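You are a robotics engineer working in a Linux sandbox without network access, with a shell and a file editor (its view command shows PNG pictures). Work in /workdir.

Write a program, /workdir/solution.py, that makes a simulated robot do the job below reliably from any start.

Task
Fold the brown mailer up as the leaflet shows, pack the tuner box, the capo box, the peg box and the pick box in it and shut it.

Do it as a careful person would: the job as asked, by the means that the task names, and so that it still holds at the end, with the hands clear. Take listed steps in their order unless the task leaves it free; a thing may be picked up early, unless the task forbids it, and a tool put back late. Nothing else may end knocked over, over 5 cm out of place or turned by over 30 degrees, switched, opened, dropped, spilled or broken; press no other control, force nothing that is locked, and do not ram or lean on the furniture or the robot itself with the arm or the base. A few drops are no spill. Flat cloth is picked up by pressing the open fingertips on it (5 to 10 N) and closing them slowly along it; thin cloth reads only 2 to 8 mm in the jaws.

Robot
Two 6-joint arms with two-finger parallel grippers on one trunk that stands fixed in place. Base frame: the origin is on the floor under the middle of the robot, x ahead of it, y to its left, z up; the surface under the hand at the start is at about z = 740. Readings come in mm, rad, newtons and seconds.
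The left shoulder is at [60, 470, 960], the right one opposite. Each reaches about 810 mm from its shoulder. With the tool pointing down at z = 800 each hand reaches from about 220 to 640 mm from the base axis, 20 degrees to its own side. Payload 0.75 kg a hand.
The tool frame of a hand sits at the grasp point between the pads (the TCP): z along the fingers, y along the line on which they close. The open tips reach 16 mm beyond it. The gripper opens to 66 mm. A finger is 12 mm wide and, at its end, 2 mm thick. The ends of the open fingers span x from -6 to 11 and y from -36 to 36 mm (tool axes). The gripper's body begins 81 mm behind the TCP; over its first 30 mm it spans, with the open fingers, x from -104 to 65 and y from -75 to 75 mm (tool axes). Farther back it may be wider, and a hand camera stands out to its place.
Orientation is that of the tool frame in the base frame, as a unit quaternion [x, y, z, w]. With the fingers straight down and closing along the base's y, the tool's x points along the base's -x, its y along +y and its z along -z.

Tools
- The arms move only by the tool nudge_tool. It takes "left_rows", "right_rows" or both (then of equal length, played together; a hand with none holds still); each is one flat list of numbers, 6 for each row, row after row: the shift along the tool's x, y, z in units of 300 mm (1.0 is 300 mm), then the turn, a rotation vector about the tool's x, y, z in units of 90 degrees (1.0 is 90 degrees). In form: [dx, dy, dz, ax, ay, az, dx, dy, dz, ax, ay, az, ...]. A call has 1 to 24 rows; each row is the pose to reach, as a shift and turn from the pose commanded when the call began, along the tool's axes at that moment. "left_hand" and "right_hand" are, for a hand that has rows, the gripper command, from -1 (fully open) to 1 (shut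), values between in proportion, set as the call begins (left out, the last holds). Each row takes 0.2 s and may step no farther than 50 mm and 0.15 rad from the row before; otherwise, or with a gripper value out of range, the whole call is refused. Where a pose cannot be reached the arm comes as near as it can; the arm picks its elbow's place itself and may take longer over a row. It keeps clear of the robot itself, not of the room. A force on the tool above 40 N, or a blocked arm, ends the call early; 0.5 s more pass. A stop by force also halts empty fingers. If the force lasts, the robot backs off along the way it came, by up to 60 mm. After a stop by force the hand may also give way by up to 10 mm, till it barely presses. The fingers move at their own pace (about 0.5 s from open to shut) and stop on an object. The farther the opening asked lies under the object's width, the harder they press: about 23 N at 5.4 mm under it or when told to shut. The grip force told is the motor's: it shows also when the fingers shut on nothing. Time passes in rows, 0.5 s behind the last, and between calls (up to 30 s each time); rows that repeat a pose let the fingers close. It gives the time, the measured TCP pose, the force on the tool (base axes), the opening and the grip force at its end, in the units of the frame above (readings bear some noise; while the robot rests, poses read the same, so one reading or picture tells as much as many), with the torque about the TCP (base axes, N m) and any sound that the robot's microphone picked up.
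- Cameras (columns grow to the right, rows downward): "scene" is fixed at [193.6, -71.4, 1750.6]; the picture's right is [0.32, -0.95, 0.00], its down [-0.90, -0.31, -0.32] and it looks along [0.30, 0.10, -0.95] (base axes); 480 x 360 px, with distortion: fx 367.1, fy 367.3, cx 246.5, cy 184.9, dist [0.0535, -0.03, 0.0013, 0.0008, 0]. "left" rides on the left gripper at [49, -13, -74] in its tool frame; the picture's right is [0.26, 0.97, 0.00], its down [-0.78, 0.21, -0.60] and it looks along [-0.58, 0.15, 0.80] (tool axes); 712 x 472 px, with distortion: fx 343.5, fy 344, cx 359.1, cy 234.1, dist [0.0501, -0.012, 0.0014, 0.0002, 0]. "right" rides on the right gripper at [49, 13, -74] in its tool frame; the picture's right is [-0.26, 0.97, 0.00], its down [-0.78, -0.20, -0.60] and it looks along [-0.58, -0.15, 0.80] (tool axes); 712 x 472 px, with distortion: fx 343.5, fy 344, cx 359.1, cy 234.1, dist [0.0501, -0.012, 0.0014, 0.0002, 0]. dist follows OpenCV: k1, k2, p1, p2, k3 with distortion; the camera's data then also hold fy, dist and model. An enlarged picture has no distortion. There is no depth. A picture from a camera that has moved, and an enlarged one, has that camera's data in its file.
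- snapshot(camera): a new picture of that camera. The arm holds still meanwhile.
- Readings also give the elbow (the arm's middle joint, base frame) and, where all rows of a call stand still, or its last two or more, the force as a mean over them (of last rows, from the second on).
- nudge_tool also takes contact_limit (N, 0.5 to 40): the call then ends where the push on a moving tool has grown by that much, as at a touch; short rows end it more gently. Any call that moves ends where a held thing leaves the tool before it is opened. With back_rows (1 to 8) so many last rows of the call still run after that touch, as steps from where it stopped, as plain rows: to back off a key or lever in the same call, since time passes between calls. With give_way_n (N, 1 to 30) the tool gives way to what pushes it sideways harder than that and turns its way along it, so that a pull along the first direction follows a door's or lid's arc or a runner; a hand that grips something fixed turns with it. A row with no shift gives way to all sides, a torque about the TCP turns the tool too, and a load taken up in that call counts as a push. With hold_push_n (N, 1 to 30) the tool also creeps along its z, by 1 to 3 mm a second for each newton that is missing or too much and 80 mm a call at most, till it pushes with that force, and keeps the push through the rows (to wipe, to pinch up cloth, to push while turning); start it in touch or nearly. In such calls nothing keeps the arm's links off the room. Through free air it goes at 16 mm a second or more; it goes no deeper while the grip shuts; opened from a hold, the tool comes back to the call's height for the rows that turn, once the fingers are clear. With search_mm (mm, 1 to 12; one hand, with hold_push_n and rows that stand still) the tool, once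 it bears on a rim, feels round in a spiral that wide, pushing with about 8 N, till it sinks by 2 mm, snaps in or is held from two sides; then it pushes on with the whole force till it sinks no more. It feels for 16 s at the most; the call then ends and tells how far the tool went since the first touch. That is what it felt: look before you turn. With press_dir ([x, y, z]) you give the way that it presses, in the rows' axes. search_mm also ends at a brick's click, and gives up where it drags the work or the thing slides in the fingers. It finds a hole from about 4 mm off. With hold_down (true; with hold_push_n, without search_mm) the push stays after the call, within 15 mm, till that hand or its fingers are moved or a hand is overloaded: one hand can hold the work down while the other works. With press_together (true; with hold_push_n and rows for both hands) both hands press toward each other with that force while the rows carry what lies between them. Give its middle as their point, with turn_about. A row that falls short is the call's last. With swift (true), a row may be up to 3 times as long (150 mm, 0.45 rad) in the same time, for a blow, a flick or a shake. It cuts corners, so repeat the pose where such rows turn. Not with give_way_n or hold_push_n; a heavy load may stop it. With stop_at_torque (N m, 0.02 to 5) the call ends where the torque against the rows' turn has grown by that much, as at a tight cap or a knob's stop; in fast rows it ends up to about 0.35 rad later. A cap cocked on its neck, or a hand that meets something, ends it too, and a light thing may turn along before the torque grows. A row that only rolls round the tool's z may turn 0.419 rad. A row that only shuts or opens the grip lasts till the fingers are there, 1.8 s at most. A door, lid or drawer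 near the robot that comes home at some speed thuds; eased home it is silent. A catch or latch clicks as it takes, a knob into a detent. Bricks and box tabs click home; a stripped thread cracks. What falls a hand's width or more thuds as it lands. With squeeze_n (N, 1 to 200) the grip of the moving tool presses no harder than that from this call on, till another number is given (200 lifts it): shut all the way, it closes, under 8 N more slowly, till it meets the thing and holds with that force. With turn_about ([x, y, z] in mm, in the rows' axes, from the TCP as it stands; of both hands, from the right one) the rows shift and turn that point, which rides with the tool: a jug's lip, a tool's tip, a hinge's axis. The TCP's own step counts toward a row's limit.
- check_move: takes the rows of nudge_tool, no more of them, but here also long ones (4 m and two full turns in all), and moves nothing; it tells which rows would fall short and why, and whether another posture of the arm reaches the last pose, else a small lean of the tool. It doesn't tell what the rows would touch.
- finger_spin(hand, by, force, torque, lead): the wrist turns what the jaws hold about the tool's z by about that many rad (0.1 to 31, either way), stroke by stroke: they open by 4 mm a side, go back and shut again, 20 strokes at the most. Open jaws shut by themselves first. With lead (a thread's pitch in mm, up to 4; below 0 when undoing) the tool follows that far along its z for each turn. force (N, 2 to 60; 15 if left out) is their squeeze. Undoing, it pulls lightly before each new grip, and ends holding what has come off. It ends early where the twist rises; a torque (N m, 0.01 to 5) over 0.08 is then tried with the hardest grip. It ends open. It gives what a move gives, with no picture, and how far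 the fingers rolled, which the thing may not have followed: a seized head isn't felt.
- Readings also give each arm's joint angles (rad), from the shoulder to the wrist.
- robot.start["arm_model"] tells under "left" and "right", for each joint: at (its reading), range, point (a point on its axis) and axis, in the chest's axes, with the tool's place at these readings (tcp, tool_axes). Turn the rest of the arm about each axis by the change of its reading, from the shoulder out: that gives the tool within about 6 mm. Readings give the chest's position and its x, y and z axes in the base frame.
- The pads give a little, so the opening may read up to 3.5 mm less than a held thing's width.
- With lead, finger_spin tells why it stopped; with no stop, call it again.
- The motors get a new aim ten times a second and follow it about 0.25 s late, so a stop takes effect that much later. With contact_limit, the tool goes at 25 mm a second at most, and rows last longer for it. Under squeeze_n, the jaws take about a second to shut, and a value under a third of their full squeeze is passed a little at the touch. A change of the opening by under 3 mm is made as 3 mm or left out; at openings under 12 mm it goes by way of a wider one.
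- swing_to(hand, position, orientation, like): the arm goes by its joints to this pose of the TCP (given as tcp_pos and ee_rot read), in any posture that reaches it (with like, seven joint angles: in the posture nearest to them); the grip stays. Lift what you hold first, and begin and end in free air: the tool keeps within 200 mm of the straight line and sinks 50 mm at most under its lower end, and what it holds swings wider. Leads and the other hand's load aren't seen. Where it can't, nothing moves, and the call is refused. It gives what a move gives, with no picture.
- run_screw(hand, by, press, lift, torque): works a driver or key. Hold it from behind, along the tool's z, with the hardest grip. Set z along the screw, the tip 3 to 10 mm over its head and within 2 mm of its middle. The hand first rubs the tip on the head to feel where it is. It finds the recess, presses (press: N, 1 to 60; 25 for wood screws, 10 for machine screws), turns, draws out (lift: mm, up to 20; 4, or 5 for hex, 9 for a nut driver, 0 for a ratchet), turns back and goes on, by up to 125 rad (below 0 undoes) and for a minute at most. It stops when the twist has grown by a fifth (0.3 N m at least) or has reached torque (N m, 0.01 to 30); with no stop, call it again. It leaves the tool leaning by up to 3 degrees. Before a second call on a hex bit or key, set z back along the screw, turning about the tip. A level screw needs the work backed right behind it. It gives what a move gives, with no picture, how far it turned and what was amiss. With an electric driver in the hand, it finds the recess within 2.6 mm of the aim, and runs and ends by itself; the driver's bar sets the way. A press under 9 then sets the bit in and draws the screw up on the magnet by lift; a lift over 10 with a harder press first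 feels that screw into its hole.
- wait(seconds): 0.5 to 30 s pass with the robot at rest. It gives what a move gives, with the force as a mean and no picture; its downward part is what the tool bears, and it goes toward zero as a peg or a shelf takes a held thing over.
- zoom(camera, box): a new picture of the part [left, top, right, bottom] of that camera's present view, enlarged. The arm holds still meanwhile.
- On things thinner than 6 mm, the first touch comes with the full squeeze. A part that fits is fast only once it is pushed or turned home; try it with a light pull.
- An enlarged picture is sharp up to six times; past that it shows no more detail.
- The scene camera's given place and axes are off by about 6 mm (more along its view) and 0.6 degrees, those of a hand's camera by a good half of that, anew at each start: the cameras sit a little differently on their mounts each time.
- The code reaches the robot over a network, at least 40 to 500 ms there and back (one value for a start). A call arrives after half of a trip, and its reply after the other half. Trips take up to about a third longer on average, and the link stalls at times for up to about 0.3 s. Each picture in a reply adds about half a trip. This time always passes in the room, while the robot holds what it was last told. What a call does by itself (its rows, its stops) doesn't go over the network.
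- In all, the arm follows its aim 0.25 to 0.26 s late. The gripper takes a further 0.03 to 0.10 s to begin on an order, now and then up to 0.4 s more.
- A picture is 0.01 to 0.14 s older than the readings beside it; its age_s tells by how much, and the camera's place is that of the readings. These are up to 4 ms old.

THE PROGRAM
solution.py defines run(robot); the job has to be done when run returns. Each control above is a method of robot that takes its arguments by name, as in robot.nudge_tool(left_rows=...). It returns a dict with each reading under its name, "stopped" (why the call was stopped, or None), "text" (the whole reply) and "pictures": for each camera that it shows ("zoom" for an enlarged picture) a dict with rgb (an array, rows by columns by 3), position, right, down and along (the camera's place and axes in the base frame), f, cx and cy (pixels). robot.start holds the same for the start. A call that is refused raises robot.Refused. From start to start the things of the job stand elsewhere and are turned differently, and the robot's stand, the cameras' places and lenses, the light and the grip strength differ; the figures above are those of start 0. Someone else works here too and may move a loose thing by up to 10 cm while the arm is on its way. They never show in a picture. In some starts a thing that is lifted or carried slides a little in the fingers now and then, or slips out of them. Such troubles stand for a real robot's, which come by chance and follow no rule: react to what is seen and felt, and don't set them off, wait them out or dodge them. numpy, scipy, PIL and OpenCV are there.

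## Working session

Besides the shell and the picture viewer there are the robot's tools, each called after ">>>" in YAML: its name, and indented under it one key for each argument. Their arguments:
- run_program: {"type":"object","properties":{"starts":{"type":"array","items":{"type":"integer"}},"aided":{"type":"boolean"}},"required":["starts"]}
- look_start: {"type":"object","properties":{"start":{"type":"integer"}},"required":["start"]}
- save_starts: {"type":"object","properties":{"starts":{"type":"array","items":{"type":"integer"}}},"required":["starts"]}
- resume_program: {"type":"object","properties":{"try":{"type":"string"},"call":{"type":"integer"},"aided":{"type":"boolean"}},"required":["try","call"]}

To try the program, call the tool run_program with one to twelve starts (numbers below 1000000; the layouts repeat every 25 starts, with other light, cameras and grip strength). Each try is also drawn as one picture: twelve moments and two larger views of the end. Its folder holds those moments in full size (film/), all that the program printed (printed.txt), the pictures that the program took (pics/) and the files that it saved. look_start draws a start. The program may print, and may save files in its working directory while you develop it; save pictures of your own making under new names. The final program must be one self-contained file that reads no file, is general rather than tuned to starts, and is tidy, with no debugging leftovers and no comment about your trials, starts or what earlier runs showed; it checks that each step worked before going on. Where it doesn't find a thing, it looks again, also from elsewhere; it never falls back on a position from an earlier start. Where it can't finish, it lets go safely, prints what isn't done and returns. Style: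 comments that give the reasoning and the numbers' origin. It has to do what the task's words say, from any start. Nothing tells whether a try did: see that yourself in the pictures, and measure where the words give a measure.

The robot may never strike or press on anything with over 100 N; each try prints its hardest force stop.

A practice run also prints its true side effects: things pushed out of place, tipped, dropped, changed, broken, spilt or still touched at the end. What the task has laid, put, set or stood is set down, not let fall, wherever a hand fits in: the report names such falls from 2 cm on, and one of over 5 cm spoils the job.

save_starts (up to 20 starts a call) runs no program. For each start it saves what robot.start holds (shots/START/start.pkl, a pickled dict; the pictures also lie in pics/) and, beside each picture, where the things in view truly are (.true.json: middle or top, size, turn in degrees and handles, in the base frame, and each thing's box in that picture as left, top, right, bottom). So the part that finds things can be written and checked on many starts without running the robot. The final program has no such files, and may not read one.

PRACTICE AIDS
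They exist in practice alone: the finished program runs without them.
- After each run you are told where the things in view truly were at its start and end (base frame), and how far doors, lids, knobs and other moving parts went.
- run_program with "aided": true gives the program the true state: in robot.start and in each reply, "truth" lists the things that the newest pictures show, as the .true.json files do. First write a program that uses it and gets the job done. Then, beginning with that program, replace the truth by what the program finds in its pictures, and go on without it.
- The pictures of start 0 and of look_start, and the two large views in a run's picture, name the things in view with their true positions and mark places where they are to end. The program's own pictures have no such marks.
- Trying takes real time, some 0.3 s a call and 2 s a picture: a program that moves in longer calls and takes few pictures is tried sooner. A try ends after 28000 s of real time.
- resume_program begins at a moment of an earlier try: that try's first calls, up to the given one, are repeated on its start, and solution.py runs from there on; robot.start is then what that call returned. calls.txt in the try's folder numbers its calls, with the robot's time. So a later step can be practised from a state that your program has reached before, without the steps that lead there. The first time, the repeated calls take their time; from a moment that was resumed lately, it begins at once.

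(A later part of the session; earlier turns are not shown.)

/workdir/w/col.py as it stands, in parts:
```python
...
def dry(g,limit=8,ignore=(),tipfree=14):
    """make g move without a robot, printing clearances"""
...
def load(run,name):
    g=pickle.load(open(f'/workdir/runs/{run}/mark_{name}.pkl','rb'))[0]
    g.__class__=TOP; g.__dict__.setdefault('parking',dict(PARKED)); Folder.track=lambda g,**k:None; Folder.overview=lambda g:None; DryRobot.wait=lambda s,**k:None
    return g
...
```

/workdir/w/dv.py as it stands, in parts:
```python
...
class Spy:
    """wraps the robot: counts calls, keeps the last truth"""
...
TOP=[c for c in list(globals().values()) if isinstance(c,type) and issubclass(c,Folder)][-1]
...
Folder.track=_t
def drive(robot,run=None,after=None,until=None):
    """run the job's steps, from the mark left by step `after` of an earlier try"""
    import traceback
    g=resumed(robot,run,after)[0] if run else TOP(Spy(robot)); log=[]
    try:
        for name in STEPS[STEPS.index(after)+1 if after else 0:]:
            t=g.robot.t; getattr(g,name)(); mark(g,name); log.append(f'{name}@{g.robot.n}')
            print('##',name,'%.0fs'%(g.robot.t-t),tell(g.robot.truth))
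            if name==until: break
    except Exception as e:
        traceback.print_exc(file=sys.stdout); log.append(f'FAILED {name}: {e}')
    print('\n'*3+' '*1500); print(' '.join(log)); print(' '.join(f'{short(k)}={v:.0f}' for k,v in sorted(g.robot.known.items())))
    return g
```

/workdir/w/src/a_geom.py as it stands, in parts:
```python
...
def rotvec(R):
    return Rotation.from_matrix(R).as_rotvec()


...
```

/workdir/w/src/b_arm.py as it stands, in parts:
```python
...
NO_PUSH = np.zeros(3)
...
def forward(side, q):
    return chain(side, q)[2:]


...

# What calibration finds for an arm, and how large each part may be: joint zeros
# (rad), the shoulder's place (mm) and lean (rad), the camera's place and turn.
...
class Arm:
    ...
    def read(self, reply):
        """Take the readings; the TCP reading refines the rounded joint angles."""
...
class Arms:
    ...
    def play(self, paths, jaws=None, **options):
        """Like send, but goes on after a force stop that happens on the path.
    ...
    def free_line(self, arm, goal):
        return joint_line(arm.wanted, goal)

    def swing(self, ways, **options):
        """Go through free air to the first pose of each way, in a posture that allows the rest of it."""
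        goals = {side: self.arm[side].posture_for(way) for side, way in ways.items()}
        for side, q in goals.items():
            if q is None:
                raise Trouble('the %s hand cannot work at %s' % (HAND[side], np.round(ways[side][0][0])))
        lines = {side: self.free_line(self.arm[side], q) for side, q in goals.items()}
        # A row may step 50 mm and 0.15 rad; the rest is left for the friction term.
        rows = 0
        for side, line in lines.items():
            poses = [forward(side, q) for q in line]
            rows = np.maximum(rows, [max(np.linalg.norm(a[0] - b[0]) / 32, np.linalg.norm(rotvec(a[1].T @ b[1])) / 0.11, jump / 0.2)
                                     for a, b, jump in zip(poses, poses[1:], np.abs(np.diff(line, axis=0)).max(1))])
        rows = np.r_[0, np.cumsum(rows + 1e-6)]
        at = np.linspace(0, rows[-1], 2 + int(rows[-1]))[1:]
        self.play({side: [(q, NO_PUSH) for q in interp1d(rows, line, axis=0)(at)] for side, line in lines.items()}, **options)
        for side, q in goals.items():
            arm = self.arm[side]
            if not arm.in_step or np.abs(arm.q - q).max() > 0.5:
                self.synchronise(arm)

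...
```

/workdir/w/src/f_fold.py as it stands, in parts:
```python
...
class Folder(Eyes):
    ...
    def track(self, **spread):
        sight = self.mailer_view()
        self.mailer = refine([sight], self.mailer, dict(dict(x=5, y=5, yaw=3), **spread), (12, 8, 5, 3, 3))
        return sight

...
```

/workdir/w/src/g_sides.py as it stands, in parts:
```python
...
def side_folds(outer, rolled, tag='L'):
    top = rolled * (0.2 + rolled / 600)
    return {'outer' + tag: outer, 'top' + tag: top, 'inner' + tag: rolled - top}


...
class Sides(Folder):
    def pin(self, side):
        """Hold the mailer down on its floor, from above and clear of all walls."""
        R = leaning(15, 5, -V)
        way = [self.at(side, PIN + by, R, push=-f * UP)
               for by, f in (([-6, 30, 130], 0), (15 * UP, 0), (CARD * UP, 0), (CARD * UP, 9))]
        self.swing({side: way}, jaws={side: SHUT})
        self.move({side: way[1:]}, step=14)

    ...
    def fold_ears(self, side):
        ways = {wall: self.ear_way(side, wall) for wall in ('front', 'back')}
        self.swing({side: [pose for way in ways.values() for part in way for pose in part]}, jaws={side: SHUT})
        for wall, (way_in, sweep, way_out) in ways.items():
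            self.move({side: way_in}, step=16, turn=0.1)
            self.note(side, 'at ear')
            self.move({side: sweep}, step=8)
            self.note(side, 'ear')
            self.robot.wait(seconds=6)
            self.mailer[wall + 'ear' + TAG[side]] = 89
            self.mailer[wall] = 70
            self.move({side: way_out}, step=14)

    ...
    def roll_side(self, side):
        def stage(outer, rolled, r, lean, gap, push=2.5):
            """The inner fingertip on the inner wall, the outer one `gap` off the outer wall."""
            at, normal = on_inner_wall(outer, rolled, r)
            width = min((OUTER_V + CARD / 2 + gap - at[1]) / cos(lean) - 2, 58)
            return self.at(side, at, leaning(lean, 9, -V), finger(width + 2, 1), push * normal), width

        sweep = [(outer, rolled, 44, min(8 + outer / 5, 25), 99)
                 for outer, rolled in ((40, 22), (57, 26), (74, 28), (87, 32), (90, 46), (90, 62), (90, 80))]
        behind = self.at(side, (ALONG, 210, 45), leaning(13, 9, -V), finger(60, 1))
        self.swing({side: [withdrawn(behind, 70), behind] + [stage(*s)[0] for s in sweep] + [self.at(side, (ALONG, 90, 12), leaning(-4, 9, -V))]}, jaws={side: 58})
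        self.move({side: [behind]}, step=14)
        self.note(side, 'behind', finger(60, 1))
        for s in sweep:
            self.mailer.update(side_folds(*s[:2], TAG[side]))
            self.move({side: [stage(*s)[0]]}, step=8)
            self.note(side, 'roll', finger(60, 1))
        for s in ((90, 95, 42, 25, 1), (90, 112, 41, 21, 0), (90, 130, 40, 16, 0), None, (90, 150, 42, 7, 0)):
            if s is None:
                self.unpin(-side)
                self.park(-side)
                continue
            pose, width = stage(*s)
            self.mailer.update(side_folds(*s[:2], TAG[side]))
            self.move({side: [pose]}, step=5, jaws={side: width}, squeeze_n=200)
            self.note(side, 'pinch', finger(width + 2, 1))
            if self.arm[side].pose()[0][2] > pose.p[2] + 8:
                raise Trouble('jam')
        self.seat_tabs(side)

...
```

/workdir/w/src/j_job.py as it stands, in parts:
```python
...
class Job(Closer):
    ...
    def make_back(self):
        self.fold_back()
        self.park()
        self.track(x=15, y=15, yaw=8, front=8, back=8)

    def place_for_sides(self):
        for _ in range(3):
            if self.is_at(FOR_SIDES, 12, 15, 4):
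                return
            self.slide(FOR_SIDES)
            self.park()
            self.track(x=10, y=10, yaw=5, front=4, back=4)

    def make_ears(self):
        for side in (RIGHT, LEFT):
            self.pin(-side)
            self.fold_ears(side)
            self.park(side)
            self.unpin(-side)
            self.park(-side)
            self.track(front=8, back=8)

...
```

View /workdir/w/a.png

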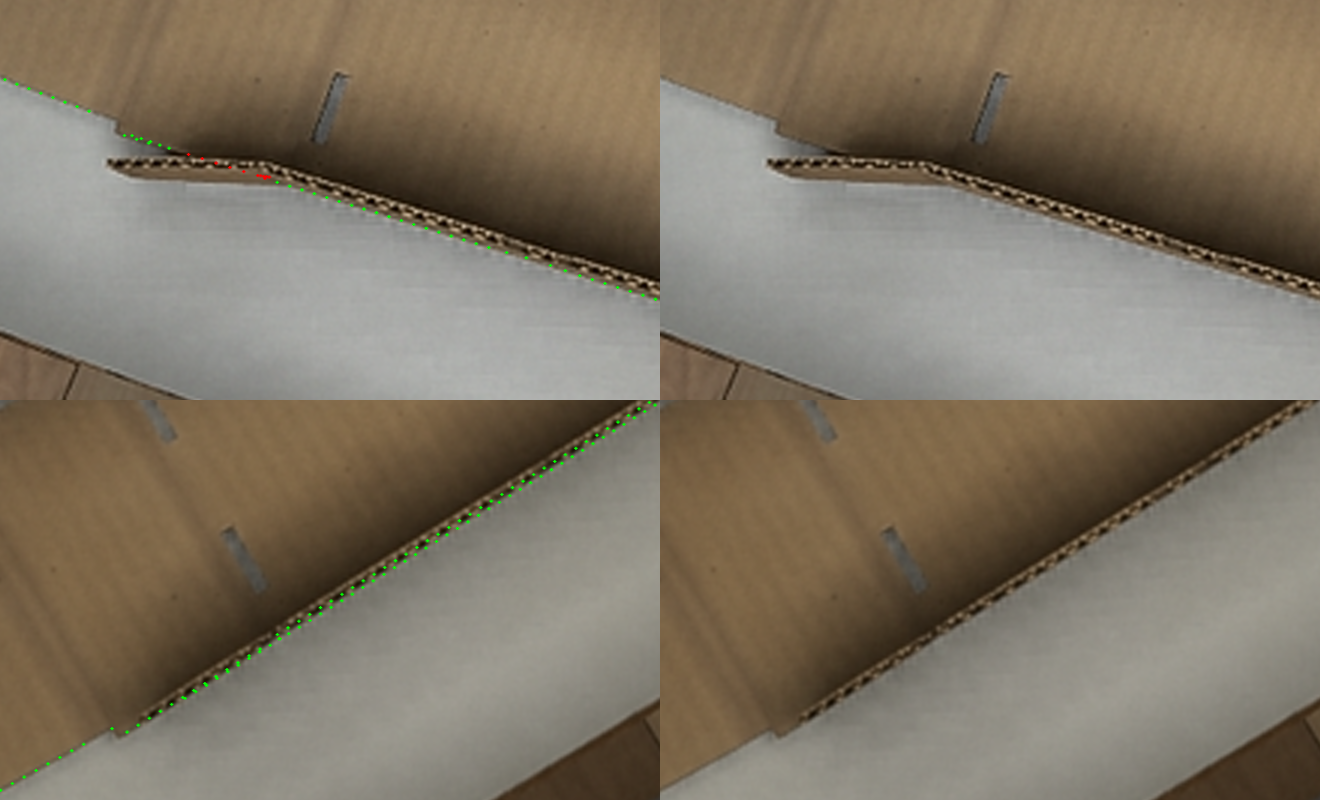

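```bash
cd /workdir; python - <<'E'
p='w/src/b_arm.py'; s=open(p).read()
old=s[s.index("        lines = {side: self.free_line(self.arm[side], q) for side, q in goals.items()}"):s.index("        for side, q in goals.items():\n            arm = self.arm[side]\n            if not arm.in_step")]
new='''        # With the wrist stretched, the robot's own solver may lose a row; it is then tried anew from there.
        for tries_left in (3, 2, 1, 0):
            try:
                self.play(paced({side: self.free_line(self.arm[side], q) for side, q in goals.items()}), **options)
                break
            except Trouble as trouble:
                if not tries_left or 'fell short' not in str(trouble):
                    raise
'''
s=s.replace(old,new)
s=s.replace('''# What calibration finds for an arm''','''def paced(lines):
    """Rows along these joint lines. A row may step 50 mm and 0.15 rad; a third of that is left for the friction term."""
    rows = 0
    for side, line in lines.items():
        poses = [forward(side, q) for q in line]
        rows = np.maximum(rows, [max(np.linalg.norm(a[0] - b[0]) / 32, np.linalg.norm(rotvec(a[1].T @ b[1])) / 0.11, jump / 0.2)
                                 for a, b, jump in zip(poses, poses[1:], np.abs(np.diff(line, axis=0)).max(1))])
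    rows = np.r_[0, np.cumsum(rows + 1e-6)]
    at = np.linspace(0, rows[-1], 2 + int(rows[-1]))[1:]
    return {side: [(q, NO_PUSH) for q in interp1d(rows, line, axis=0)(at)] for side, line in lines.items()}


# What calibration finds for an arm''')
open(p,'w').write(s)
p='w/src/j_job.py'; s=open(p).read()
s=s.replace("self.track(x=15, y=15, yaw=8, front=8, back=8)","self.mailer['front'] = 85\n        self.track(x=15, y=15, yaw=8, back=8)")
s=s.replace("self.track(x=10, y=10, yaw=5, front=4, back=4)","self.track(x=10, y=10, yaw=5, back=4)")
s=s.replace("self.track(front=8, back=8)","self.track(front=6, back=8, **{wall + 'ear' + TAG[side]: 10 for wall in ('front', 'back')})")
open(p,'w').write(s)
p='w/src/g_sides.py'; s=open(p).read()
s=s.replace("""            self.mailer[wall + 'ear' + TAG[side]] = 89
            self.mailer[wall] = 70
""","""            self.mailer[wall + 'ear' + TAG[side]] = 84
            self.mailer[wall] = 80
""")
open(p,'w').write(s)
p='w/dv.py'; s=open(p).read()
s=s.replace("def drive(robot,run=None,after=None,until=None):","def drive(robot,run=None,after=None,until=None,**state):")
s=s.replace("else TOP(Spy(robot)); log=[]","else TOP(Spy(robot)); log=[]\n    if state: g.mailer.update(state)")
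open(p,'w').write(s)
E
cat > w/go.sh <<'E'
#!/bin/bash
# go.sh [args of drive]
cat > /workdir/solution.py <<EOF
import sys
sys.path.insert(0,'/workdir/w')
from col import *
def run(robot):
    drive(robot${1:+,$1})
EOF
E
chmod +x w/go.sh; w/go.sh "'073_start0','place_for_sides','make_right',front=86"; cat solution.py
```

```text
import sys
sys.path.insert(0,'/workdir/w')
from col import *
def run(robot):
    drive(robot,'073_start0','place_for_sides','make_right',front=86)
```

>>> resume_program:
  try: "073_start0"
  call: 169
  aided: true

```text
start 0: the program ran to its end; ended at 742 s after 119 calls; force stops 0; side effects: starter box left side is still touched; starter box left inner is still touched; picture: runs/075_start0/film.png
truly, at the start (base frame, mm): brown mailer middle [350.0, 24.0, 741.0], turned -76.0 degrees; tuner box middle [464.0, 289.0, 750.0], turned -63.0 degrees; brown mailer inside top [354.0, 25.0, 743.0], turned -76.0 degrees; capo box middle [688.0, 256.0, 749.0], turned -87.0 degrees; peg box middle [553.0, -230.0, 750.0], turned -60.0 degrees; pick box middle [440.0, -233.0, 749.0], turned -106.0 degrees; brown mailer right front ear middle [298.0, -107.0, 741.0], turned to -0.0 degrees (shut 90.0, open 0.0); brown mailer right wall top middle [388.0, -125.0, 741.0], turned to 0.0 degrees (shut 90.0, open 0.0); brown mailer right outer wall middle [380.0, -94.0, 741.0], turned to -0.0 degrees (shut 90.0, open 0.0); brown mailer right inner wall middle [396.0, -155.0, 741.0], turned to 0.0 degrees (shut 90.0, open 0.0); brown mailer left outer wall middle [320.0, 142.0, 741.0], turned to -0.0 degrees (shut 90.0, open 0.0); brown mailer left wall top middle [312.0, 173.0, 741.0], turned to 0.0 degrees (shut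 90.0, open 0.0); brown mailer right back ear middle [458.0, -66.0, 741.0], turned to 0.0 degrees (shut 90.0, open 0.0); brown mailer left inner wall middle [304.0, 203.0, 741.0], turned to 0.0 degrees (shut 90.0, open 0.0); brown mailer front wall middle [269.0, 3.0, 741.0], turned to 0.0 degrees (shut 90.0, open 0.0); brown mailer left back ear middle [402.0, 155.0, 741.0], turned to 0.0 degrees (shut 90.0, open 0.0)
truly, at the end (base frame, mm): brown mailer middle [393.0, 33.0, 743.0], turned -90.0 degrees; tuner box middle [395.0, 410.0, 750.0], turned -89.0 degrees; brown mailer inside top [397.0, 33.0, 744.0], turned -90.0 degrees; capo box middle [497.0, 410.0, 749.0], turned -89.0 degrees; peg box middle [503.0, -402.0, 750.0], turned -90.0 degrees; pick box middle [404.0, -403.0, 749.0], turned -90.0 degrees; brown mailer left outer wall middle [393.0, 127.0, 772.0], turned to 89.6 degrees (shut 90.0, open 0.0); brown mailer left inner wall middle [393.0, 115.0, 777.0], turned to 116.0 degrees (shut 90.0, open 0.0); brown mailer left front ear middle [360.0, 123.0, 772.0], turned to 89.5 degrees (shut 90.0, open 0.0); brown mailer left wall top middle [393.0, 124.0, 802.0], turned to 51.5 degrees (shut 90.0, open 0.0); brown mailer left back ear middle [427.0, 124.0, 772.0], turned to 89.5 degrees (shut 90.0, open 0.0); brown mailer front wall middle [336.0, 33.0, 771.0], turned to 85.7 degrees (shut 90.0, open 0.0); brown mailer back wall middle [452.0, 34.0, 770.0], turned to 84.9 degrees (shut 90.0, open 0.0); brown mailer left lid wing middle [459.0, 136.0, 853.0], turned to 1.3 degrees (shut 90.0, open 0.0); brown mailer lid middle [460.0, 34.0, 852.0], turned to 0.4 degrees (shut 90.0, open 0.0); brown mailer right front ear middle [361.0, -58.0, 772.0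], turned to 86.5 degrees (shut 90.0, open 0.0)
truly, parts that move: brown mailer right front ear turns from 90 (shut) to 0 (open) degrees: -0 at the start, -29.8 to 148.2 on the way, 86.5 at the end; brown mailer right wall top turns from 90 (shut) to 0 (open) degrees: 0 at the start, 0 to 0.4 on the way, 0.3 at the end; brown mailer right outer wall turns from 90 (shut) to 0 (open) degrees: -0 at the start, -0.2 to 0.9 on the way, 0.9 at the end; brown mailer right inner wall turns from 90 (shut) to 0 (open) degrees: 0 at the start, -0.1 to 0 on the way, -0.1 at the end; brown mailer left outer wall turns from 90 (shut) to 0 (open) degrees: -0 at the start, -0.1 to 90.5 on the way, 89.6 at the end; brown mailer left wall top turns from 90 (shut) to 0 (open) degrees: 0 at the start, -2 to 60.6 on the way, 51.5 at the end; brown mailer right back ear turns from 90 (shut) to 0 (open) degrees: 0 at the start, -23 to 146.1 on the way, 85.6 at the end; brown mailer left inner wall turns from 90 (shut) to 0 (open) degrees: 0 at the start, 0 to 132.6 on the way, 116 at the end
] lag [ 1.6 -2.1  2.8] F [ 3. -4.  0.] w 20.2 sq 1.0 back=85 bEL=90 front=86 fEL=90 fER=86 inL=116 outL=90 topL=52 wingL=1 @393,33,0 z743 tilt1
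Traceback (most recent call last):
  File "/workdir/w/dv.py", line 129, in drive
    t=g.robot.t; getattr(g,name)(); mark(g,name); log.append(f'{name}@{g.robot.n}')
                 ~~~~~~~~~~~~~~~^^
  File "/workdir/w/src/j_job.py", line 62, in make_left
    self.make_side(LEFT)
    ~~~~~~~~~~~~~~^^^^^^
  File "/workdir/w/src/j_job.py", line 56, in make_side
    self.roll_side(side)
    ~~~~~~~~~~~~~~^^^^^^
  File "/workdir/w/src/g_sides.py", line 173, in roll_side
    self.seat_tabs(side)
    ~~~~~~~~~~~~~~^^^^^^
  File "/workdir/w/src/g_sides.py", line 197, in seat_tabs
    raise Trouble('the tabs did not click home')
a_geom.Trouble: the tabs did not click home



                                                                                                                                                                                                                                                                                                                                                                                                                                                                                                                                                                                                                                                                                                                                                                                                                                                                                                                                                                                                                                                                                                                                                                                                                                                                                                                                                                                                                                                                                                                                                            
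make_ears@207 FAILED make_left: the tabs did not click home
back=85 bEL=90 bER=86 flap=0 front=86 fEL=90 fER=86 inL=116 inR=-0 lid=0 outL=90 outR=1 topL=52 topR=0 wingL=1 wingR=0
```

```bash
cd /workdir; grep -v '^\.\.\.' runs/075_start0/printed.txt | sed -E 's/  +/ /g; s/\[ /[/g; s/\. / /g; s/\.\]/]/g' | cut -c1-175 | grep -E 'ear|TRACK|stood|behind wall|roll|pinch l|low|shut' | head -42
```

```text
174 at ear r tip [-84.4 -123.3 12.5] lag [0.2 0.4 0.1] F [0 -0 0] w 0.0 sq 17.3 back=83 bEL=-10 front=87 fEL=-14 fER=-14 @395,12,0
175 ear r tip [-32.5 -57.3 15.9] lag [2.7 -1.2 0.4] F [-1 -2 1] w 0.0 sq 17.2 back=83 bEL=-10 bER=-10 front=82 fEL=-14 fER=148 @395,12,0
178 at ear r tip [83.6 -122.5 11.3] lag [1.4 -0.4 0.6] F [-5 -2 2] w 0.0 sq 16.8 back=83 bEL=-10 bER=-10 front=82 fEL=-14 @395,11,0
180 ear r tip [32.2 -58.7 18.7] lag [-1.4 0.1 0.1] F [-1 0 -0] w 0.0 sq 17.0 back=77 bEL=-10 bER=145 front=82 fEL=-14 fER=120 @395,11,0
188 TRACK x=394.9 y=7.2 yaw=-0.1 front=76 back=77 frontearR=82 backearR=94 agree 351 0.82 | TRUE fEL=-14 fER=87 @396,11,0
193 at ear l tip [-88 123.8 6.2] lag [2.3 -0.9 1.1] F [-2 2 -1] w 0.0 sq 18.3 back=77 bER=86 front=78 fEL=-14 fER=87 @396,10,0
194 ear l tip [-37.5 57.5 18.9] lag [4.7 1 1.7] F [-0 2 -2] w 0.0 sq 18.2 back=77 bEL=-10 bER=86 front=80 fEL=152 fER=87 @396,10,0
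197 at ear l tip [84.5 123.2 9 ] lag [1.4 -0.3 -0.3] F [4 -2 -2] w 0.0 sq 17.7 back=77 bEL=-10 bER=86 front=80 fER=87 @395,10,0
199 ear l tip [36 59.3 21.1] lag [-3.2 -0.8 0.2] F [1 -1 -0] w 0.0 sq 18.2 back=76 bEL=149 bER=86 front=81 fEL=111 fER=87 @395,10,0
207 TRACK x=394.4 y=6.5 yaw=-0.1 front=69 back=76 frontearR=82 backearR=94 frontearL=107 backearL=84 agree 381 0.83 | TRUE fEL=82 fER=87 @395,10,0
== mark make_ears call 207
## make_ears 146s fEL=82 fER=87 @395,10,0
224 behind wall l tip [125.6 107.9 89.3] lag [2.1 0.1 -1.8] F [-2 -0 0] w 0.1 sq 0.0 back=76 bEL=88 bER=86 front=72 fEL=82 fER=87 @395,9,0
225 stood l tip [47.2 107.9 106.5] lag [5.6 0.1 3 ] F [-1 1 -2] w 0.1 sq 0.1 back=92 bEL=88 bER=86 front=72 fEL=82 fER=87 lid=6 wingL=10 @395,9,0
228 behind wall l tip [-96.9 75.7 34.8] lag [-0.6 0.3 -0.5] F [1 0 1] w 0.1 sq 0.1 back=87 bER=86 front=72 fEL=82 fER=87 lid=2 @395,9,0
229 stood l tip [-62.3 77.8 46.6] lag [1.2 -1.8 2.2] F [-4 1 -1] w 0.0 sq 0.1 back=86 bEL=88 bER=86 front=92 fEL=82 fER=87 lid=1 @395,8,0
247 roll l tip [-3.8 143.4 89.9] lag [0.2 6.5 -5 ] F [3 -3 0] w 57.9 sq 0.1 back=84 bER=86 front=85 fEL=87 fER=87 inL=17 outL=56 topL=5 wingL=1 @392,26,1
248 roll l tip [-5.2 130.1 102.2] lag [2.2 4.1 -3.4] F [1 0 -1] w 57.9 sq 0.0 back=84 bER=86 front=85 fEL=87 fER=87 inL=17 outL=62 topL=5 wingL=1 @392,26,1
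249 roll l tip [-5.1 99.1 106.7] lag [2.1 3.3 -0.5] F [0 1 -2] w 57.9 sq 0.0 back=84 bER=86 front=85 fEL=88 fER=87 inL=18 outL=78 topL=6 wingL=1 @392,26,1
250 roll l tip [-6.1 72.7 105.3] lag [3.1 3 -1 ] F [-2 4 -1] w 57.8 sq 0.1 back=84 bEL=90 bER=86 front=85 fEL=90 fER=87 inL=20 outL=90 topL=8 wingL=1 @392,26,1
251 roll l tip [-6 59.4 96.6] lag [3 1.9 0.1] F [-1 1 0] w 58.0 sq 0.1 back=84 bEL=90 bER=86 front=85 fEL=90 fER=87 inL=30 outL=90 topL=16 wingL=1 @392,26,1
252 roll l tip [-5.9 52.3 87.7] lag [2.9 0.7 -0.9] F [-2 3 2] w 58.0 sq 0.0 back=84 bEL=90 bER=86 front=85 fEL=90 fER=87 inL=36 outL=90 topL=24 wingL=1 @392,26,1
253 roll l tip [-6.1 47.5 72.4] lag [3.1 -0.3 1.3] F [-1 1 0] w 58.3 sq 1.1 back=84 bEL=90 bER=86 front=85 fEL=90 fER=87 inL=52 outL=90 topL=29 wingL=1 @392,26,1
254 pinch l tip [-5.7 48.7 59.6] lag [2.7 -1 2.3] F [0 -0 1] w 51.6 sq 0.3 back=84 bEL=89 bER=86 front=85 fEL=90 fER=87 inL=71 outL=89 topL=30 wingL=1 @392,26,1
255 pinch l tip [-5.2 53.3 47.9] lag [2.2 -3.1 1.6] F [-1 1 3] w 45.8 sq 0.2 back=84 bEL=90 bER=86 front=85 fEL=90 fER=87 inL=90 outL=90 topL=29 wingL=1 @392,26,1
256 pinch l tip [-4 61.1 36.1] lag [1 -4.8 1.8] F [-4 2 1] w 38.2 sq 0.8 back=84 bEL=89 bER=86 front=85 fEL=90 fER=87 inL=112 outL=86 topL=27 @392,26,1
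260 pinch l tip [-2.7 71.9 23 ] lag [-0.3 -7 2.5] F [-1 -0 0] w 28.2 sq 0.6 back=84 bEL=89 front=85 fEL=90 fER=87 inL=129 outL=90 topL=24 wingL=1 @393,33,0
261 low l tip [-3.1 76.3 10.5] lag [0.1 -1 -1.5] F [-1 2 -0] w 34.8 sq 2.1 back=84 bEL=89 front=85 fEL=89 fER=87 inL=126 outL=89 topL=22 wingL=1 @392,25,1 z745 tilt2
262 low l tip [-3.5 80.4 7.6] lag [0.5 0.4 1.4] F [3 -4 0] w 25.9 sq 3.3 back=84 bEL=90 front=85 fEL=90 fER=87 inL=133 outL=90 topL=26 wingL=1 @391,25,0 z744 tilt2
263 low l tip [-4.3 84.5 6.6] lag [1.3 0.3 2.4] F [2 -2 0] w 18.4 sq 6.8 back=84 bEL=90 front=85 fEL=90 fER=87 inL=128 outL=90 topL=40 wingL=1 @390,25,0 z753 tilt7
265 shut l tip [-4.4 90.4 7.5] lag [1.4 -1.3 2.5] F [0 -1 0] w 8.5 sq 14.6 back=85 bEL=90 front=85 fEL=90 fER=87 inL=121 outL=90 topL=59 wingL=1 @390,27,0 z752 tilt5
270 shut l tip [-3.6 90.9 7.3] lag [0.6 -1.8 2.7] F [2 -3 -0] w 8.2 sq 23.0 back=85 bEL=90 front=86 fEL=90 fER=87 inL=121 outL=90 topL=59 wingL=1 @392,27,0 z751 tilt5
275 shut l tip [-3.3 90.4 7.9] lag [0.3 -1.4 2.1] F [3 -3 -0] w 8.4 sq 17.2 back=85 bEL=90 front=86 fEL=90 fER=87 inL=120 outL=90 topL=59 wingL=1 @392,27,0 z751 tilt5
280 shut l tip [-3.7 90.4 7.3] lag [0.7 -1.4 2.7] F [3 -2 -1] w 8.2 sq 22.0 back=85 bEL=90 front=86 fEL=90 fER=86 inL=121 outL=90 topL=59 wingL=1 @392,27,0 z752 tilt5
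285 shut l tip [-3.1 91.5 7.6] lag [0.1 -2.4 2.4] F [4 -5 -1] w 8.2 sq 22.7 back=85 bEL=90 front=86 fEL=90 fER=86 inL=121 outL=90 topL=59 wingL=1 @394,28,0 z752 tilt5
 self.roll_side(side)
 File "/workdir/w/src/g_sides.py", line 173, in roll_side
make_ears@207 FAILED make_left: the tabs did not click home
```

```bash
cd /workdir; cat > w/lg.sh <<'E'
#!/bin/bash
# lg.sh run [grep pattern] [width]
grep -v '^\.\.\.' /workdir/runs/$1/printed.txt | sed -E 's/wing[LR]=-?[0-2] //g; s/  +/ /g; s/\[ /[/g; s/\. / /g; s/\.\]/]/g; s/ sq [0-9.]+//' | grep -E "${2:-.}" | grep -v '^ *$' | cut -c1-${3:-165}
E
w/lg.sh 072_start14 'roll|pinch l|low|shut|click|pressed' | tail -22; ls -d runs/0[5-7]* | tr '\n' ' '
```

```text
 97 pressed l tip [-73.4 62.3 0.4] lag [0.1 -2.3 1.2] F [-6 2 15] w 60.1 @361,62,-10
114 shut l tip [-55.6 60.4 1.6] lag [10.7 -0.4 1.3] F [-7 2 24] w 1.9 front=87 @352,60,-9
210 pressed l tip [-2 181.9 1.2] lag [-1 -0.8 0.5] F [2 1 16] w 57.7 back=66 bEL=92 bER=89 front=71 fEL=94 fER=92 @403,3,1
241 roll l tip [-4 143.7 87.1] lag [0.4 6.2 -2.2] F [0 -1 -1] w 58.0 back=86 bER=89 front=84 fEL=94 fER=92 inL=16 outL=59 topL=3 @404,19,-3
242 roll l tip [-5 127.1 100 ] lag [2 7.1 -1.3] F [3 -1 -1] w 58.0 back=86 bER=89 front=84 fEL=94 fER=92 inL=18 outL=65 topL=4 @404,19,-3
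243 roll l tip [-4.8 97.4 106.4] lag [1.8 5 -0.1] F [-2 2 -1] w 57.7 back=86 bER=89 front=84 fEL=94 fER=92 inL=19 outL=79 topL=4 @404,19,-3
244 roll l tip [-5.9 73 101.7] lag [2.9 2.7 2.6] F [-3 2 -1] w 58.0 back=86 bEL=92 bER=89 front=84 fEL=94 fER=92 inL=22 outL=90 topL=7 @404,19,-3
245 roll l tip [-5.2 60.1 94.5] lag [2.2 1.1 2.2] F [-4 5 -0] w 58.0 back=86 bEL=95 bER=89 front=84 fEL=94 fER=92 inL=32 outL=91 topL=14 @404,19,-3
246 roll l tip [-5.6 51.6 85 ] lag [2.6 1.4 1.8] F [-2 3 0] w 58.0 back=86 bEL=95 bER=89 front=84 fEL=94 fER=92 inL=36 outL=91 topL=26 @404,19,-3
247 roll l tip [-6 46 70.2] lag [3 1.2 3.4] F [-3 2 2] w 58.0 back=86 bEL=95 bER=89 front=84 fEL=94 fER=92 inL=42 outL=91 topL=40 @404,19,-3
248 pinch l tip [-5.3 46.8 59.1] lag [2.3 0.9 2.8] F [-1 -0 1] w 51.5 back=86 bEL=92 bER=89 front=84 fEL=94 fER=92 inL=42 outL=89 topL=55 @404,19,-3
249 pinch l tip [-2.9 51.6 45.8] lag [-0.1 -1.4 3.6] F [0 -1 2] w 45.6 back=86 bEL=92 bER=89 front=84 fEL=94 fER=92 inL=42 outL=90 topL=74 @404,19,-3
250 pinch l tip [-1.3 58.4 35.1] lag [-1.7 -2 2.8] F [-1 0 0] w 37.8 back=86 bEL=92 bER=89 front=84 fEL=93 fER=92 inL=43 outL=90 topL=91 @404,19,-4
254 pinch l tip [0 69.6 24.2] lag [-3 -4.7 1.3] F [-1 1 2] w 28.2 back=85 bEL=89 front=85 fEL=90 fER=92 inL=58 outL=89 topL=94 @405,23,-3
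255 low l tip [-1.4 75.2 10.1] lag [-1.6 0.1 -1.1] F [-3 5 -0] w 36.3 back=85 bEL=89 front=85 fEL=89 fER=92 inL=57 outL=89 topL=94 @406,18,-3
259 low l tip [-2.8 80.3 7.9] lag [-0.2 0.5 1.1] F [1 -4 -2] w 24.8 back=85 bEL=89 front=85 fEL=89 fER=92 inL=75 outL=89 topL=88 @406,18,-2
263 low l tip [-3.9 84.6 7.4] lag [0.9 0.2 1.6] F [3 -4 -2] w 17.4 back=85 bEL=90 front=85 fEL=90 fER=92 inL=100 outL=90 topL=79 @407,16,0
 !! call 264 heard: click, click
265 shut l tip [-3.5 88.6 7.2] lag [0.5 0.5 2.8] F [4 -6 0] w 8.4 back=87 bEL=90 front=87 fEL=90 fER=92 inL=99 outL=90 topL=82 @408,19,0 z746 tilt3
266 pressed l tip [-5.2 90 6 ] lag [2.2 -0.9 3 ] F [1 2 22] w 8.4 back=87 bEL=90 front=87 fEL=90 fER=92 inL=97 outL=90 topL=83 @406,20,0
runs/050_start12 runs/051_start12 runs/052_start12 runs/053_start12 runs/054_start12 runs/055_start12 runs/056_start12 runs/057_start12 runs/058_start12 runs/059_start12 runs/060_start12 runs/061_start12 runs/062_start12 runs/063_start12 runs/064_start12 runs/065_start12 runs/066_start12 runs/067_start12 runs/068_start12 runs/069_start12 runs/070_start0 runs/070_start1 runs/070_start14 runs/070_start3 runs/071_start14 runs/072_start14 runs/073_start0 runs/073_start1 runs/073_start3 runs/074_start1 runs/075_start0 
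```

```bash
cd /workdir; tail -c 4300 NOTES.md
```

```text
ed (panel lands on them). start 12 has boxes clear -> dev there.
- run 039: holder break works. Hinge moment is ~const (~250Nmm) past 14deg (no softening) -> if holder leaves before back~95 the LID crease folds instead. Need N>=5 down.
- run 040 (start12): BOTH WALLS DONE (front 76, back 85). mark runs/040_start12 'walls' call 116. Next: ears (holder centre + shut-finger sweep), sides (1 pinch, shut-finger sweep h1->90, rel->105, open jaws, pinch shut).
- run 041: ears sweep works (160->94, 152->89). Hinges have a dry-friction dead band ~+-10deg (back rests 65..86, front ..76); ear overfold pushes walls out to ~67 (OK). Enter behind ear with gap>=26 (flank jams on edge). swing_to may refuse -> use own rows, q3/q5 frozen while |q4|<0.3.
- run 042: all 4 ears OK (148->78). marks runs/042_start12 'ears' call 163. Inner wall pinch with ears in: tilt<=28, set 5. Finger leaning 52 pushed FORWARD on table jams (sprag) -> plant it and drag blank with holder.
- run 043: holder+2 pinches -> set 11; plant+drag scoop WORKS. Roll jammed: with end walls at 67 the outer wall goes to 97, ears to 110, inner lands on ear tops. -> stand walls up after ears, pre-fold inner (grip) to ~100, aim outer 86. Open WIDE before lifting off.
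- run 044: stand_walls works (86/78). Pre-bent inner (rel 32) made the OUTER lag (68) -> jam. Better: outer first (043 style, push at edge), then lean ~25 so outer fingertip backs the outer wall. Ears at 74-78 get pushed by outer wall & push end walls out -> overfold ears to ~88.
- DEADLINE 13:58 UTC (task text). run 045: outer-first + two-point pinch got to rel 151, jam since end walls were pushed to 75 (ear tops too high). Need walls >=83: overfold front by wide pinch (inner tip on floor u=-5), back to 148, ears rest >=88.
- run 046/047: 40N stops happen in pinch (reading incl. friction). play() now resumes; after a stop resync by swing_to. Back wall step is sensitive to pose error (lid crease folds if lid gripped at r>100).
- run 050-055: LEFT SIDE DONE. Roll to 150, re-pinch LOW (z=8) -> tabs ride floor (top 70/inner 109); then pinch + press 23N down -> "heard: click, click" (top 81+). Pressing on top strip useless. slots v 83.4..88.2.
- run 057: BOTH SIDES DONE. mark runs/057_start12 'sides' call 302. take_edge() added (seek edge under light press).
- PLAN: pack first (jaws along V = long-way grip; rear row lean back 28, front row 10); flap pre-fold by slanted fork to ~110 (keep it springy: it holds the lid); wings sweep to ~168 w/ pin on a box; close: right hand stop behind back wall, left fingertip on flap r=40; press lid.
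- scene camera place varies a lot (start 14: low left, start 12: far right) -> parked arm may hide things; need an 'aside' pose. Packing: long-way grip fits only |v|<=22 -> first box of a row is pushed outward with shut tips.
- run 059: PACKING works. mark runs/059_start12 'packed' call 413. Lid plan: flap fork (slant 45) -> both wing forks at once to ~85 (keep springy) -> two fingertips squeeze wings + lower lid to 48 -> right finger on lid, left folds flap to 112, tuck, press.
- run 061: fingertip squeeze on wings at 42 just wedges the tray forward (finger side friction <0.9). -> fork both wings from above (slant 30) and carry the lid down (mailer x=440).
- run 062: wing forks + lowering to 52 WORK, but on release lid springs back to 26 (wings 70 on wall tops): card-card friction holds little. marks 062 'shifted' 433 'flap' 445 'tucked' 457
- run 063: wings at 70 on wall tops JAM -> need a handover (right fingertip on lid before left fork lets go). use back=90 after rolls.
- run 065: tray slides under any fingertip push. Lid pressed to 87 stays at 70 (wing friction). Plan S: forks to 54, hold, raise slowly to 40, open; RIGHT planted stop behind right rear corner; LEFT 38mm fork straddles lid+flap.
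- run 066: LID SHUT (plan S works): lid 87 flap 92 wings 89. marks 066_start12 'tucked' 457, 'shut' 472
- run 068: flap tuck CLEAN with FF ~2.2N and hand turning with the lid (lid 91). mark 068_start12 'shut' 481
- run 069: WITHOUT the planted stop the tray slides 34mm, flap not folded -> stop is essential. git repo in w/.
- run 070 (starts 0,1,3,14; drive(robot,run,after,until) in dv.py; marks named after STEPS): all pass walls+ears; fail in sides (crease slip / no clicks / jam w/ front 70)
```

```bash
cd /workdir; for r in 070_start0 070_start14 070_start3 070_start1 057_start12 056_start12 055_start12 073_start1; do echo == $r; w/lg.sh $r '^[0-9]+ (roll|pinch|low|shut) [lr]|click' 300 | awk '/ roll /{f=1} f' | sed -E 's/tip.*w [0-9.]+ //; s/@.*//; s/(wing.|lid|flap)=-?[0-9]+ //g' | sed -n '5,14p' | cut -c1-110; done
```

```text
== 070_start0
273 roll l back=85 bEL=99 bER=88 front=79 fEL=94 fER=91 inL=32 outL=91 topL=16 
274 roll l back=84 bEL=99 bER=88 front=79 fEL=94 fER=91 inL=35 outL=91 topL=28 
275 roll l back=84 bEL=90 bER=88 front=79 fEL=94 fER=91 inL=40 outL=90 topL=41 
276 pinch l back=84 bEL=90 bER=88 front=79 fEL=94 fER=91 inL=42 outL=88 topL=59 
277 pinch l back=84 bEL=90 bER=88 front=79 fEL=95 fER=91 inL=49 outL=90 topL=69 
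278 pinch l back=84 bEL=90 bER=88 front=79 fEL=90 fER=91 inL=71 outL=88 topL=66 
282 pinch l back=84 bEL=90 front=79 fEL=89 fER=91 inL=91 outL=88 topL=63 
283 low l back=82 bEL=90 front=79 fEL=89 fER=91 inL=90 outL=88 topL=61 
284 low l back=82 bEL=90 front=80 fEL=89 fER=91 inL=103 outL=89 topL=60 
288 low l back=82 bEL=90 front=80 fEL=90 fER=91 inL=117 outL=90 topL=54 
== 070_start14
253 roll l back=84 bEL=97 bER=88 front=80 fEL=94 fER=91 inL=33 outL=91 topL=14 
254 roll l back=84 bEL=97 bER=88 front=80 fEL=94 fER=91 inL=37 outL=91 topL=25 
255 roll l back=84 bEL=97 bER=88 front=80 fEL=94 fER=91 inL=42 outL=91 topL=38 
256 pinch l back=84 bEL=96 bER=88 front=80 fEL=94 fER=91 inL=44 outL=91 topL=50 
257 pinch l back=84 bEL=91 bER=88 front=80 fEL=94 fER=91 inL=48 outL=90 topL=65 
258 pinch l back=84 bEL=90 bER=88 front=80 fEL=94 fER=91 inL=61 outL=90 topL=72 
262 pinch l back=84 bEL=90 front=81 fEL=89 fER=91 inL=82 outL=88 topL=71 
263 low l back=82 bEL=90 front=81 fEL=89 fER=91 inL=80 outL=88 topL=70 
264 low l back=82 bEL=89 front=81 fEL=89 fER=91 inL=94 outL=89 topL=70 
265 low l back=82 bEL=89 front=81 fEL=89 fER=91 inL=104 outL=89 topL=69 
== 070_start3
254 roll l back=83 bEL=105 bER=87 front=70 fEL=94 fER=86 inL=29 outL=92 topL=15 
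255 roll l back=83 bEL=105 bER=87 front=70 fEL=96 fER=86 inL=34 outL=92 topL=27 
256 roll l back=83 bEL=101 bER=87 front=70 fEL=98 fER=86 inL=37 outL=91 topL=44 
257 pinch l back=83 bEL=90 bER=87 front=70 fEL=98 fER=86 inL=42 outL=90 topL=57 
258 pinch l back=83 bEL=91 bER=87 front=69 fEL=95 fER=86 inL=70 outL=90 topL=46 
259 pinch l back=83 bEL=90 bER=87 front=69 fEL=90 fER=86 inL=92 outL=89 topL=39 
263 pinch l back=83 bEL=90 front=71 fEL=89 fER=86 inL=107 outL=89 topL=33 
== 070_start1
== 057_start12
281 roll r front=88 inR=31 outR=90 topR=17 
282 roll r front=88 inR=36 outR=90 topR=28 
283 roll r front=88 inR=43 outR=90 topR=37 
284 pinch r front=88 inR=45 outR=89 topR=53 
285 pinch r front=88 inR=45 outR=90 topR=71 
286 pinch r front=88 inR=43 outR=88 topR=92 
290 pinch r back=88 front=88 inR=53 outR=89 topR=98 
291 low r back=88 front=88 inR=52 outR=89 topR=98 
292 low r back=88 front=88 inR=62 outR=89 topR=98 
293 low r back=88 front=88 inR=79 outR=89 topR=86 
== 056_start12
222 roll l back=84 front=85 inL=31 outL=90 topL=15 
223 roll l back=84 front=85 inL=35 outL=90 topL=29 
224 roll l back=84 front=85 inL=37 outL=90 topL=46 
225 pinch l back=84 front=85 inL=39 outL=89 topL=62 
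226 pinch l back=84 front=85 inL=38 outL=88 topL=82 
227 pinch l back=85 front=85 inL=44 outL=88 topL=95 
231 pinch l back=86 front=86 inL=58 outL=89 topL=96 
232 low l back=86 front=86 inL=57 outL=89 topL=97 
233 low l back=86 front=86 inL=65 outL=89 topL=96 
234 low l back=86 front=86 inL=86 outL=89 topL=81 
== 055_start12
== 073_start1
256 roll l back=86 front=83 fEL=99 fER=82 inL=15 topL=40 
257 roll l back=86 front=83 fEL=99 fER=82 inL=15 topL=40 
258 roll l back=86 front=83 fEL=99 fER=82 inL=15 topL=40 
259 pinch l back=86 front=83 fEL=99 fER=82 inL=15 topL=40 
260 pinch l back=86 front=83 fEL=99 fER=82 inL=15 topL=40 
261 pinch l back=86 front=83 fEL=99 fER=82 inL=15 topL=40 
265 pinch l back=86 front=83 fEL=99 fER=82 inL=15 topL=40 
266 low l back=86 front=83 fEL=99 fER=82 inL=15 topL=40 
267 low l back=86 front=83 fEL=99 fER=82 inL=15 topL=40 
268 low l back=86 front=83 fEL=98 fER=82 inL=15 topL=40 
```

```bash
cd /workdir; ls runs/075_start0/film; cp runs/075_start0/film.png w/a.png; python -c "
import cv2; i=cv2.imread('/workdir/w/a.png'); print(i.shape)"
```

```text
00_0s.png
01_24s.png
02_69s.png
03_97s.png
04_130s.png
05_183s.png
06_231s.png
07_318s.png
08_395s.png
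09_488s.png
10_674s.png
11_742s.png
(1000, 1280, 3)
```

View /workdir/w/a.png

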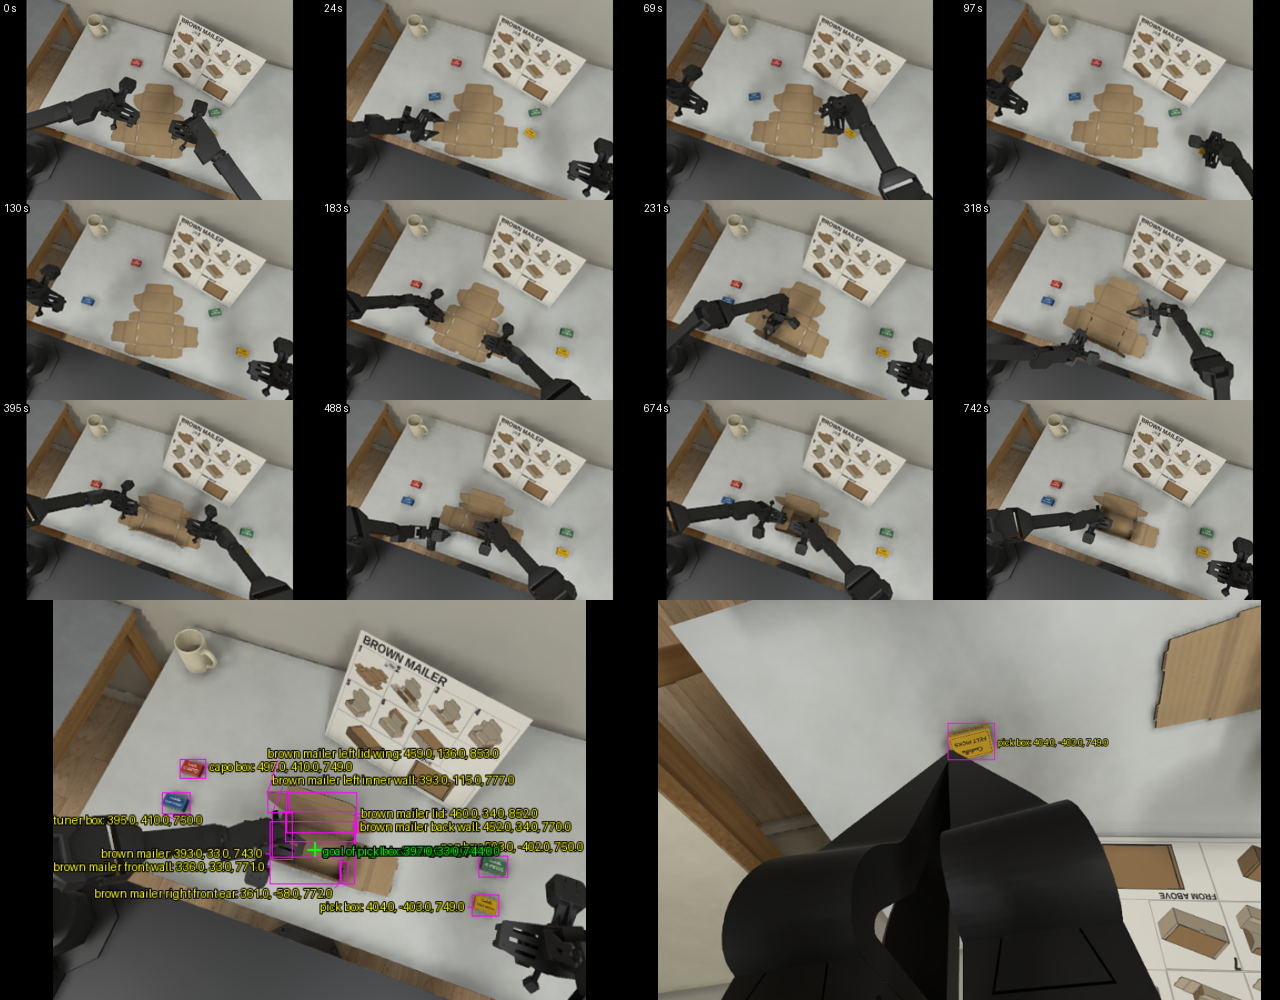

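```bash
cd /workdir; python - <<'E'
p='w/src/g_sides.py'; s=open(p).read()
s=s.replace("""    top = rolled * (0.2 + rolled / 600)
    return {'outer' + tag: outer, 'top' + tag: top, 'inner' + tag: rolled - top}""","""    inner = np.interp(rolled, (0, 22, 45, 62, 132, 180), (0, 18, 30, 34, 40, 90))
    return {'outer' + tag: outer, 'top' + tag: rolled - inner, 'inner' + tag: inner}""")
s=s.replace("""        sweep = [(outer, rolled, 44, min(8 + outer / 5, 25), 99)
                 for outer, rolled in ((40, 22), (57, 26), (74, 28), (87, 32), (90, 46), (90, 62), (90, 80))]""","""        sweep = [(outer, rolled, r, min(8 + outer / 5, 25), 99)
                 for outer, rolled, r in ((40, 22, 42), (57, 26, 41), (74, 28, 40), (87, 32, 39), (90, 46, 40), (90, 62, 41.5), (90, 80, 43))]""")
s=s.replace("((90, 95, 42, 25, 1), (90, 112, 41, 21, 0), (90, 130, 40, 16, 0), None, (90, 150, 42, 7, 0))","((90, 96, 44.5, 25, 1), (90, 113, 46, 21, 0), (90, 132, 47, 16, 0), None, (90, 150, 46, 7, 0))")
open(p,'w').write(s)
E
cat > w/t2.py <<'E'
from col import *
g=dry(load('075_start0','make_ears'),ignore=('floor',)); g.mailer.update(front=85,back=85,frontearL=88,frontearR=88,backearL=88,backearR=88)
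g.heard=['click']*2; Sides.seat_tabs=lambda g,s:None
g.pin(RIGHT); g.roll_side(LEFT)
E
cd w; python t2.py; ./go.sh "'075_start0','make_ears','make_right',front=72,frontearL=82"
```

```text
pin:28 n=29    
pin:29 n=12    
roll_side:155 n=30    
roll_side:156 n=5    
roll_side:160 n=9 Lf+/innerL:-2@6   
roll_side:160 n=3 Lf+/innerL:-4@2   
roll_side:160 n=4 Lf+/innerL:7@3   
roll_side:160 n=4    
roll_side:160 n=2    
roll_side:160 n=2    
roll_side:160 n=2    
roll_side:169 n=3    
roll_side:169 n=3 Lf-/outerL:6@2 Lf-/backearL:7@2 Lf-/frontearL:8@2   
roll_side:169 n=3 Lbar/Rbar:2@2 Lf-/outerL:3@0 Lf-/frontearL:4@0 Lf-/backearL:5@0 Lf+/innerL:8@2   
unpin:33 n=10 Lbar/Rbar:-2@2 Lf-/outerL:5@0 Lf-/backearL:6@0 Lf-/frontearL:6@0 Lf+/innerL:8@0   
roll_side:165 n=29 Lf-/outerL:5@0 Lf-/backearL:6@0 Lf-/frontearL:6@0 Lf+/innerL:8@0   
roll_side:169 n=3 Lf-/outerL:-0@0 Lf-/backearL:1@0 Lf-/frontearL:1@0 Lf+/innerL:6@2 Lf-/topL:7@0   
```

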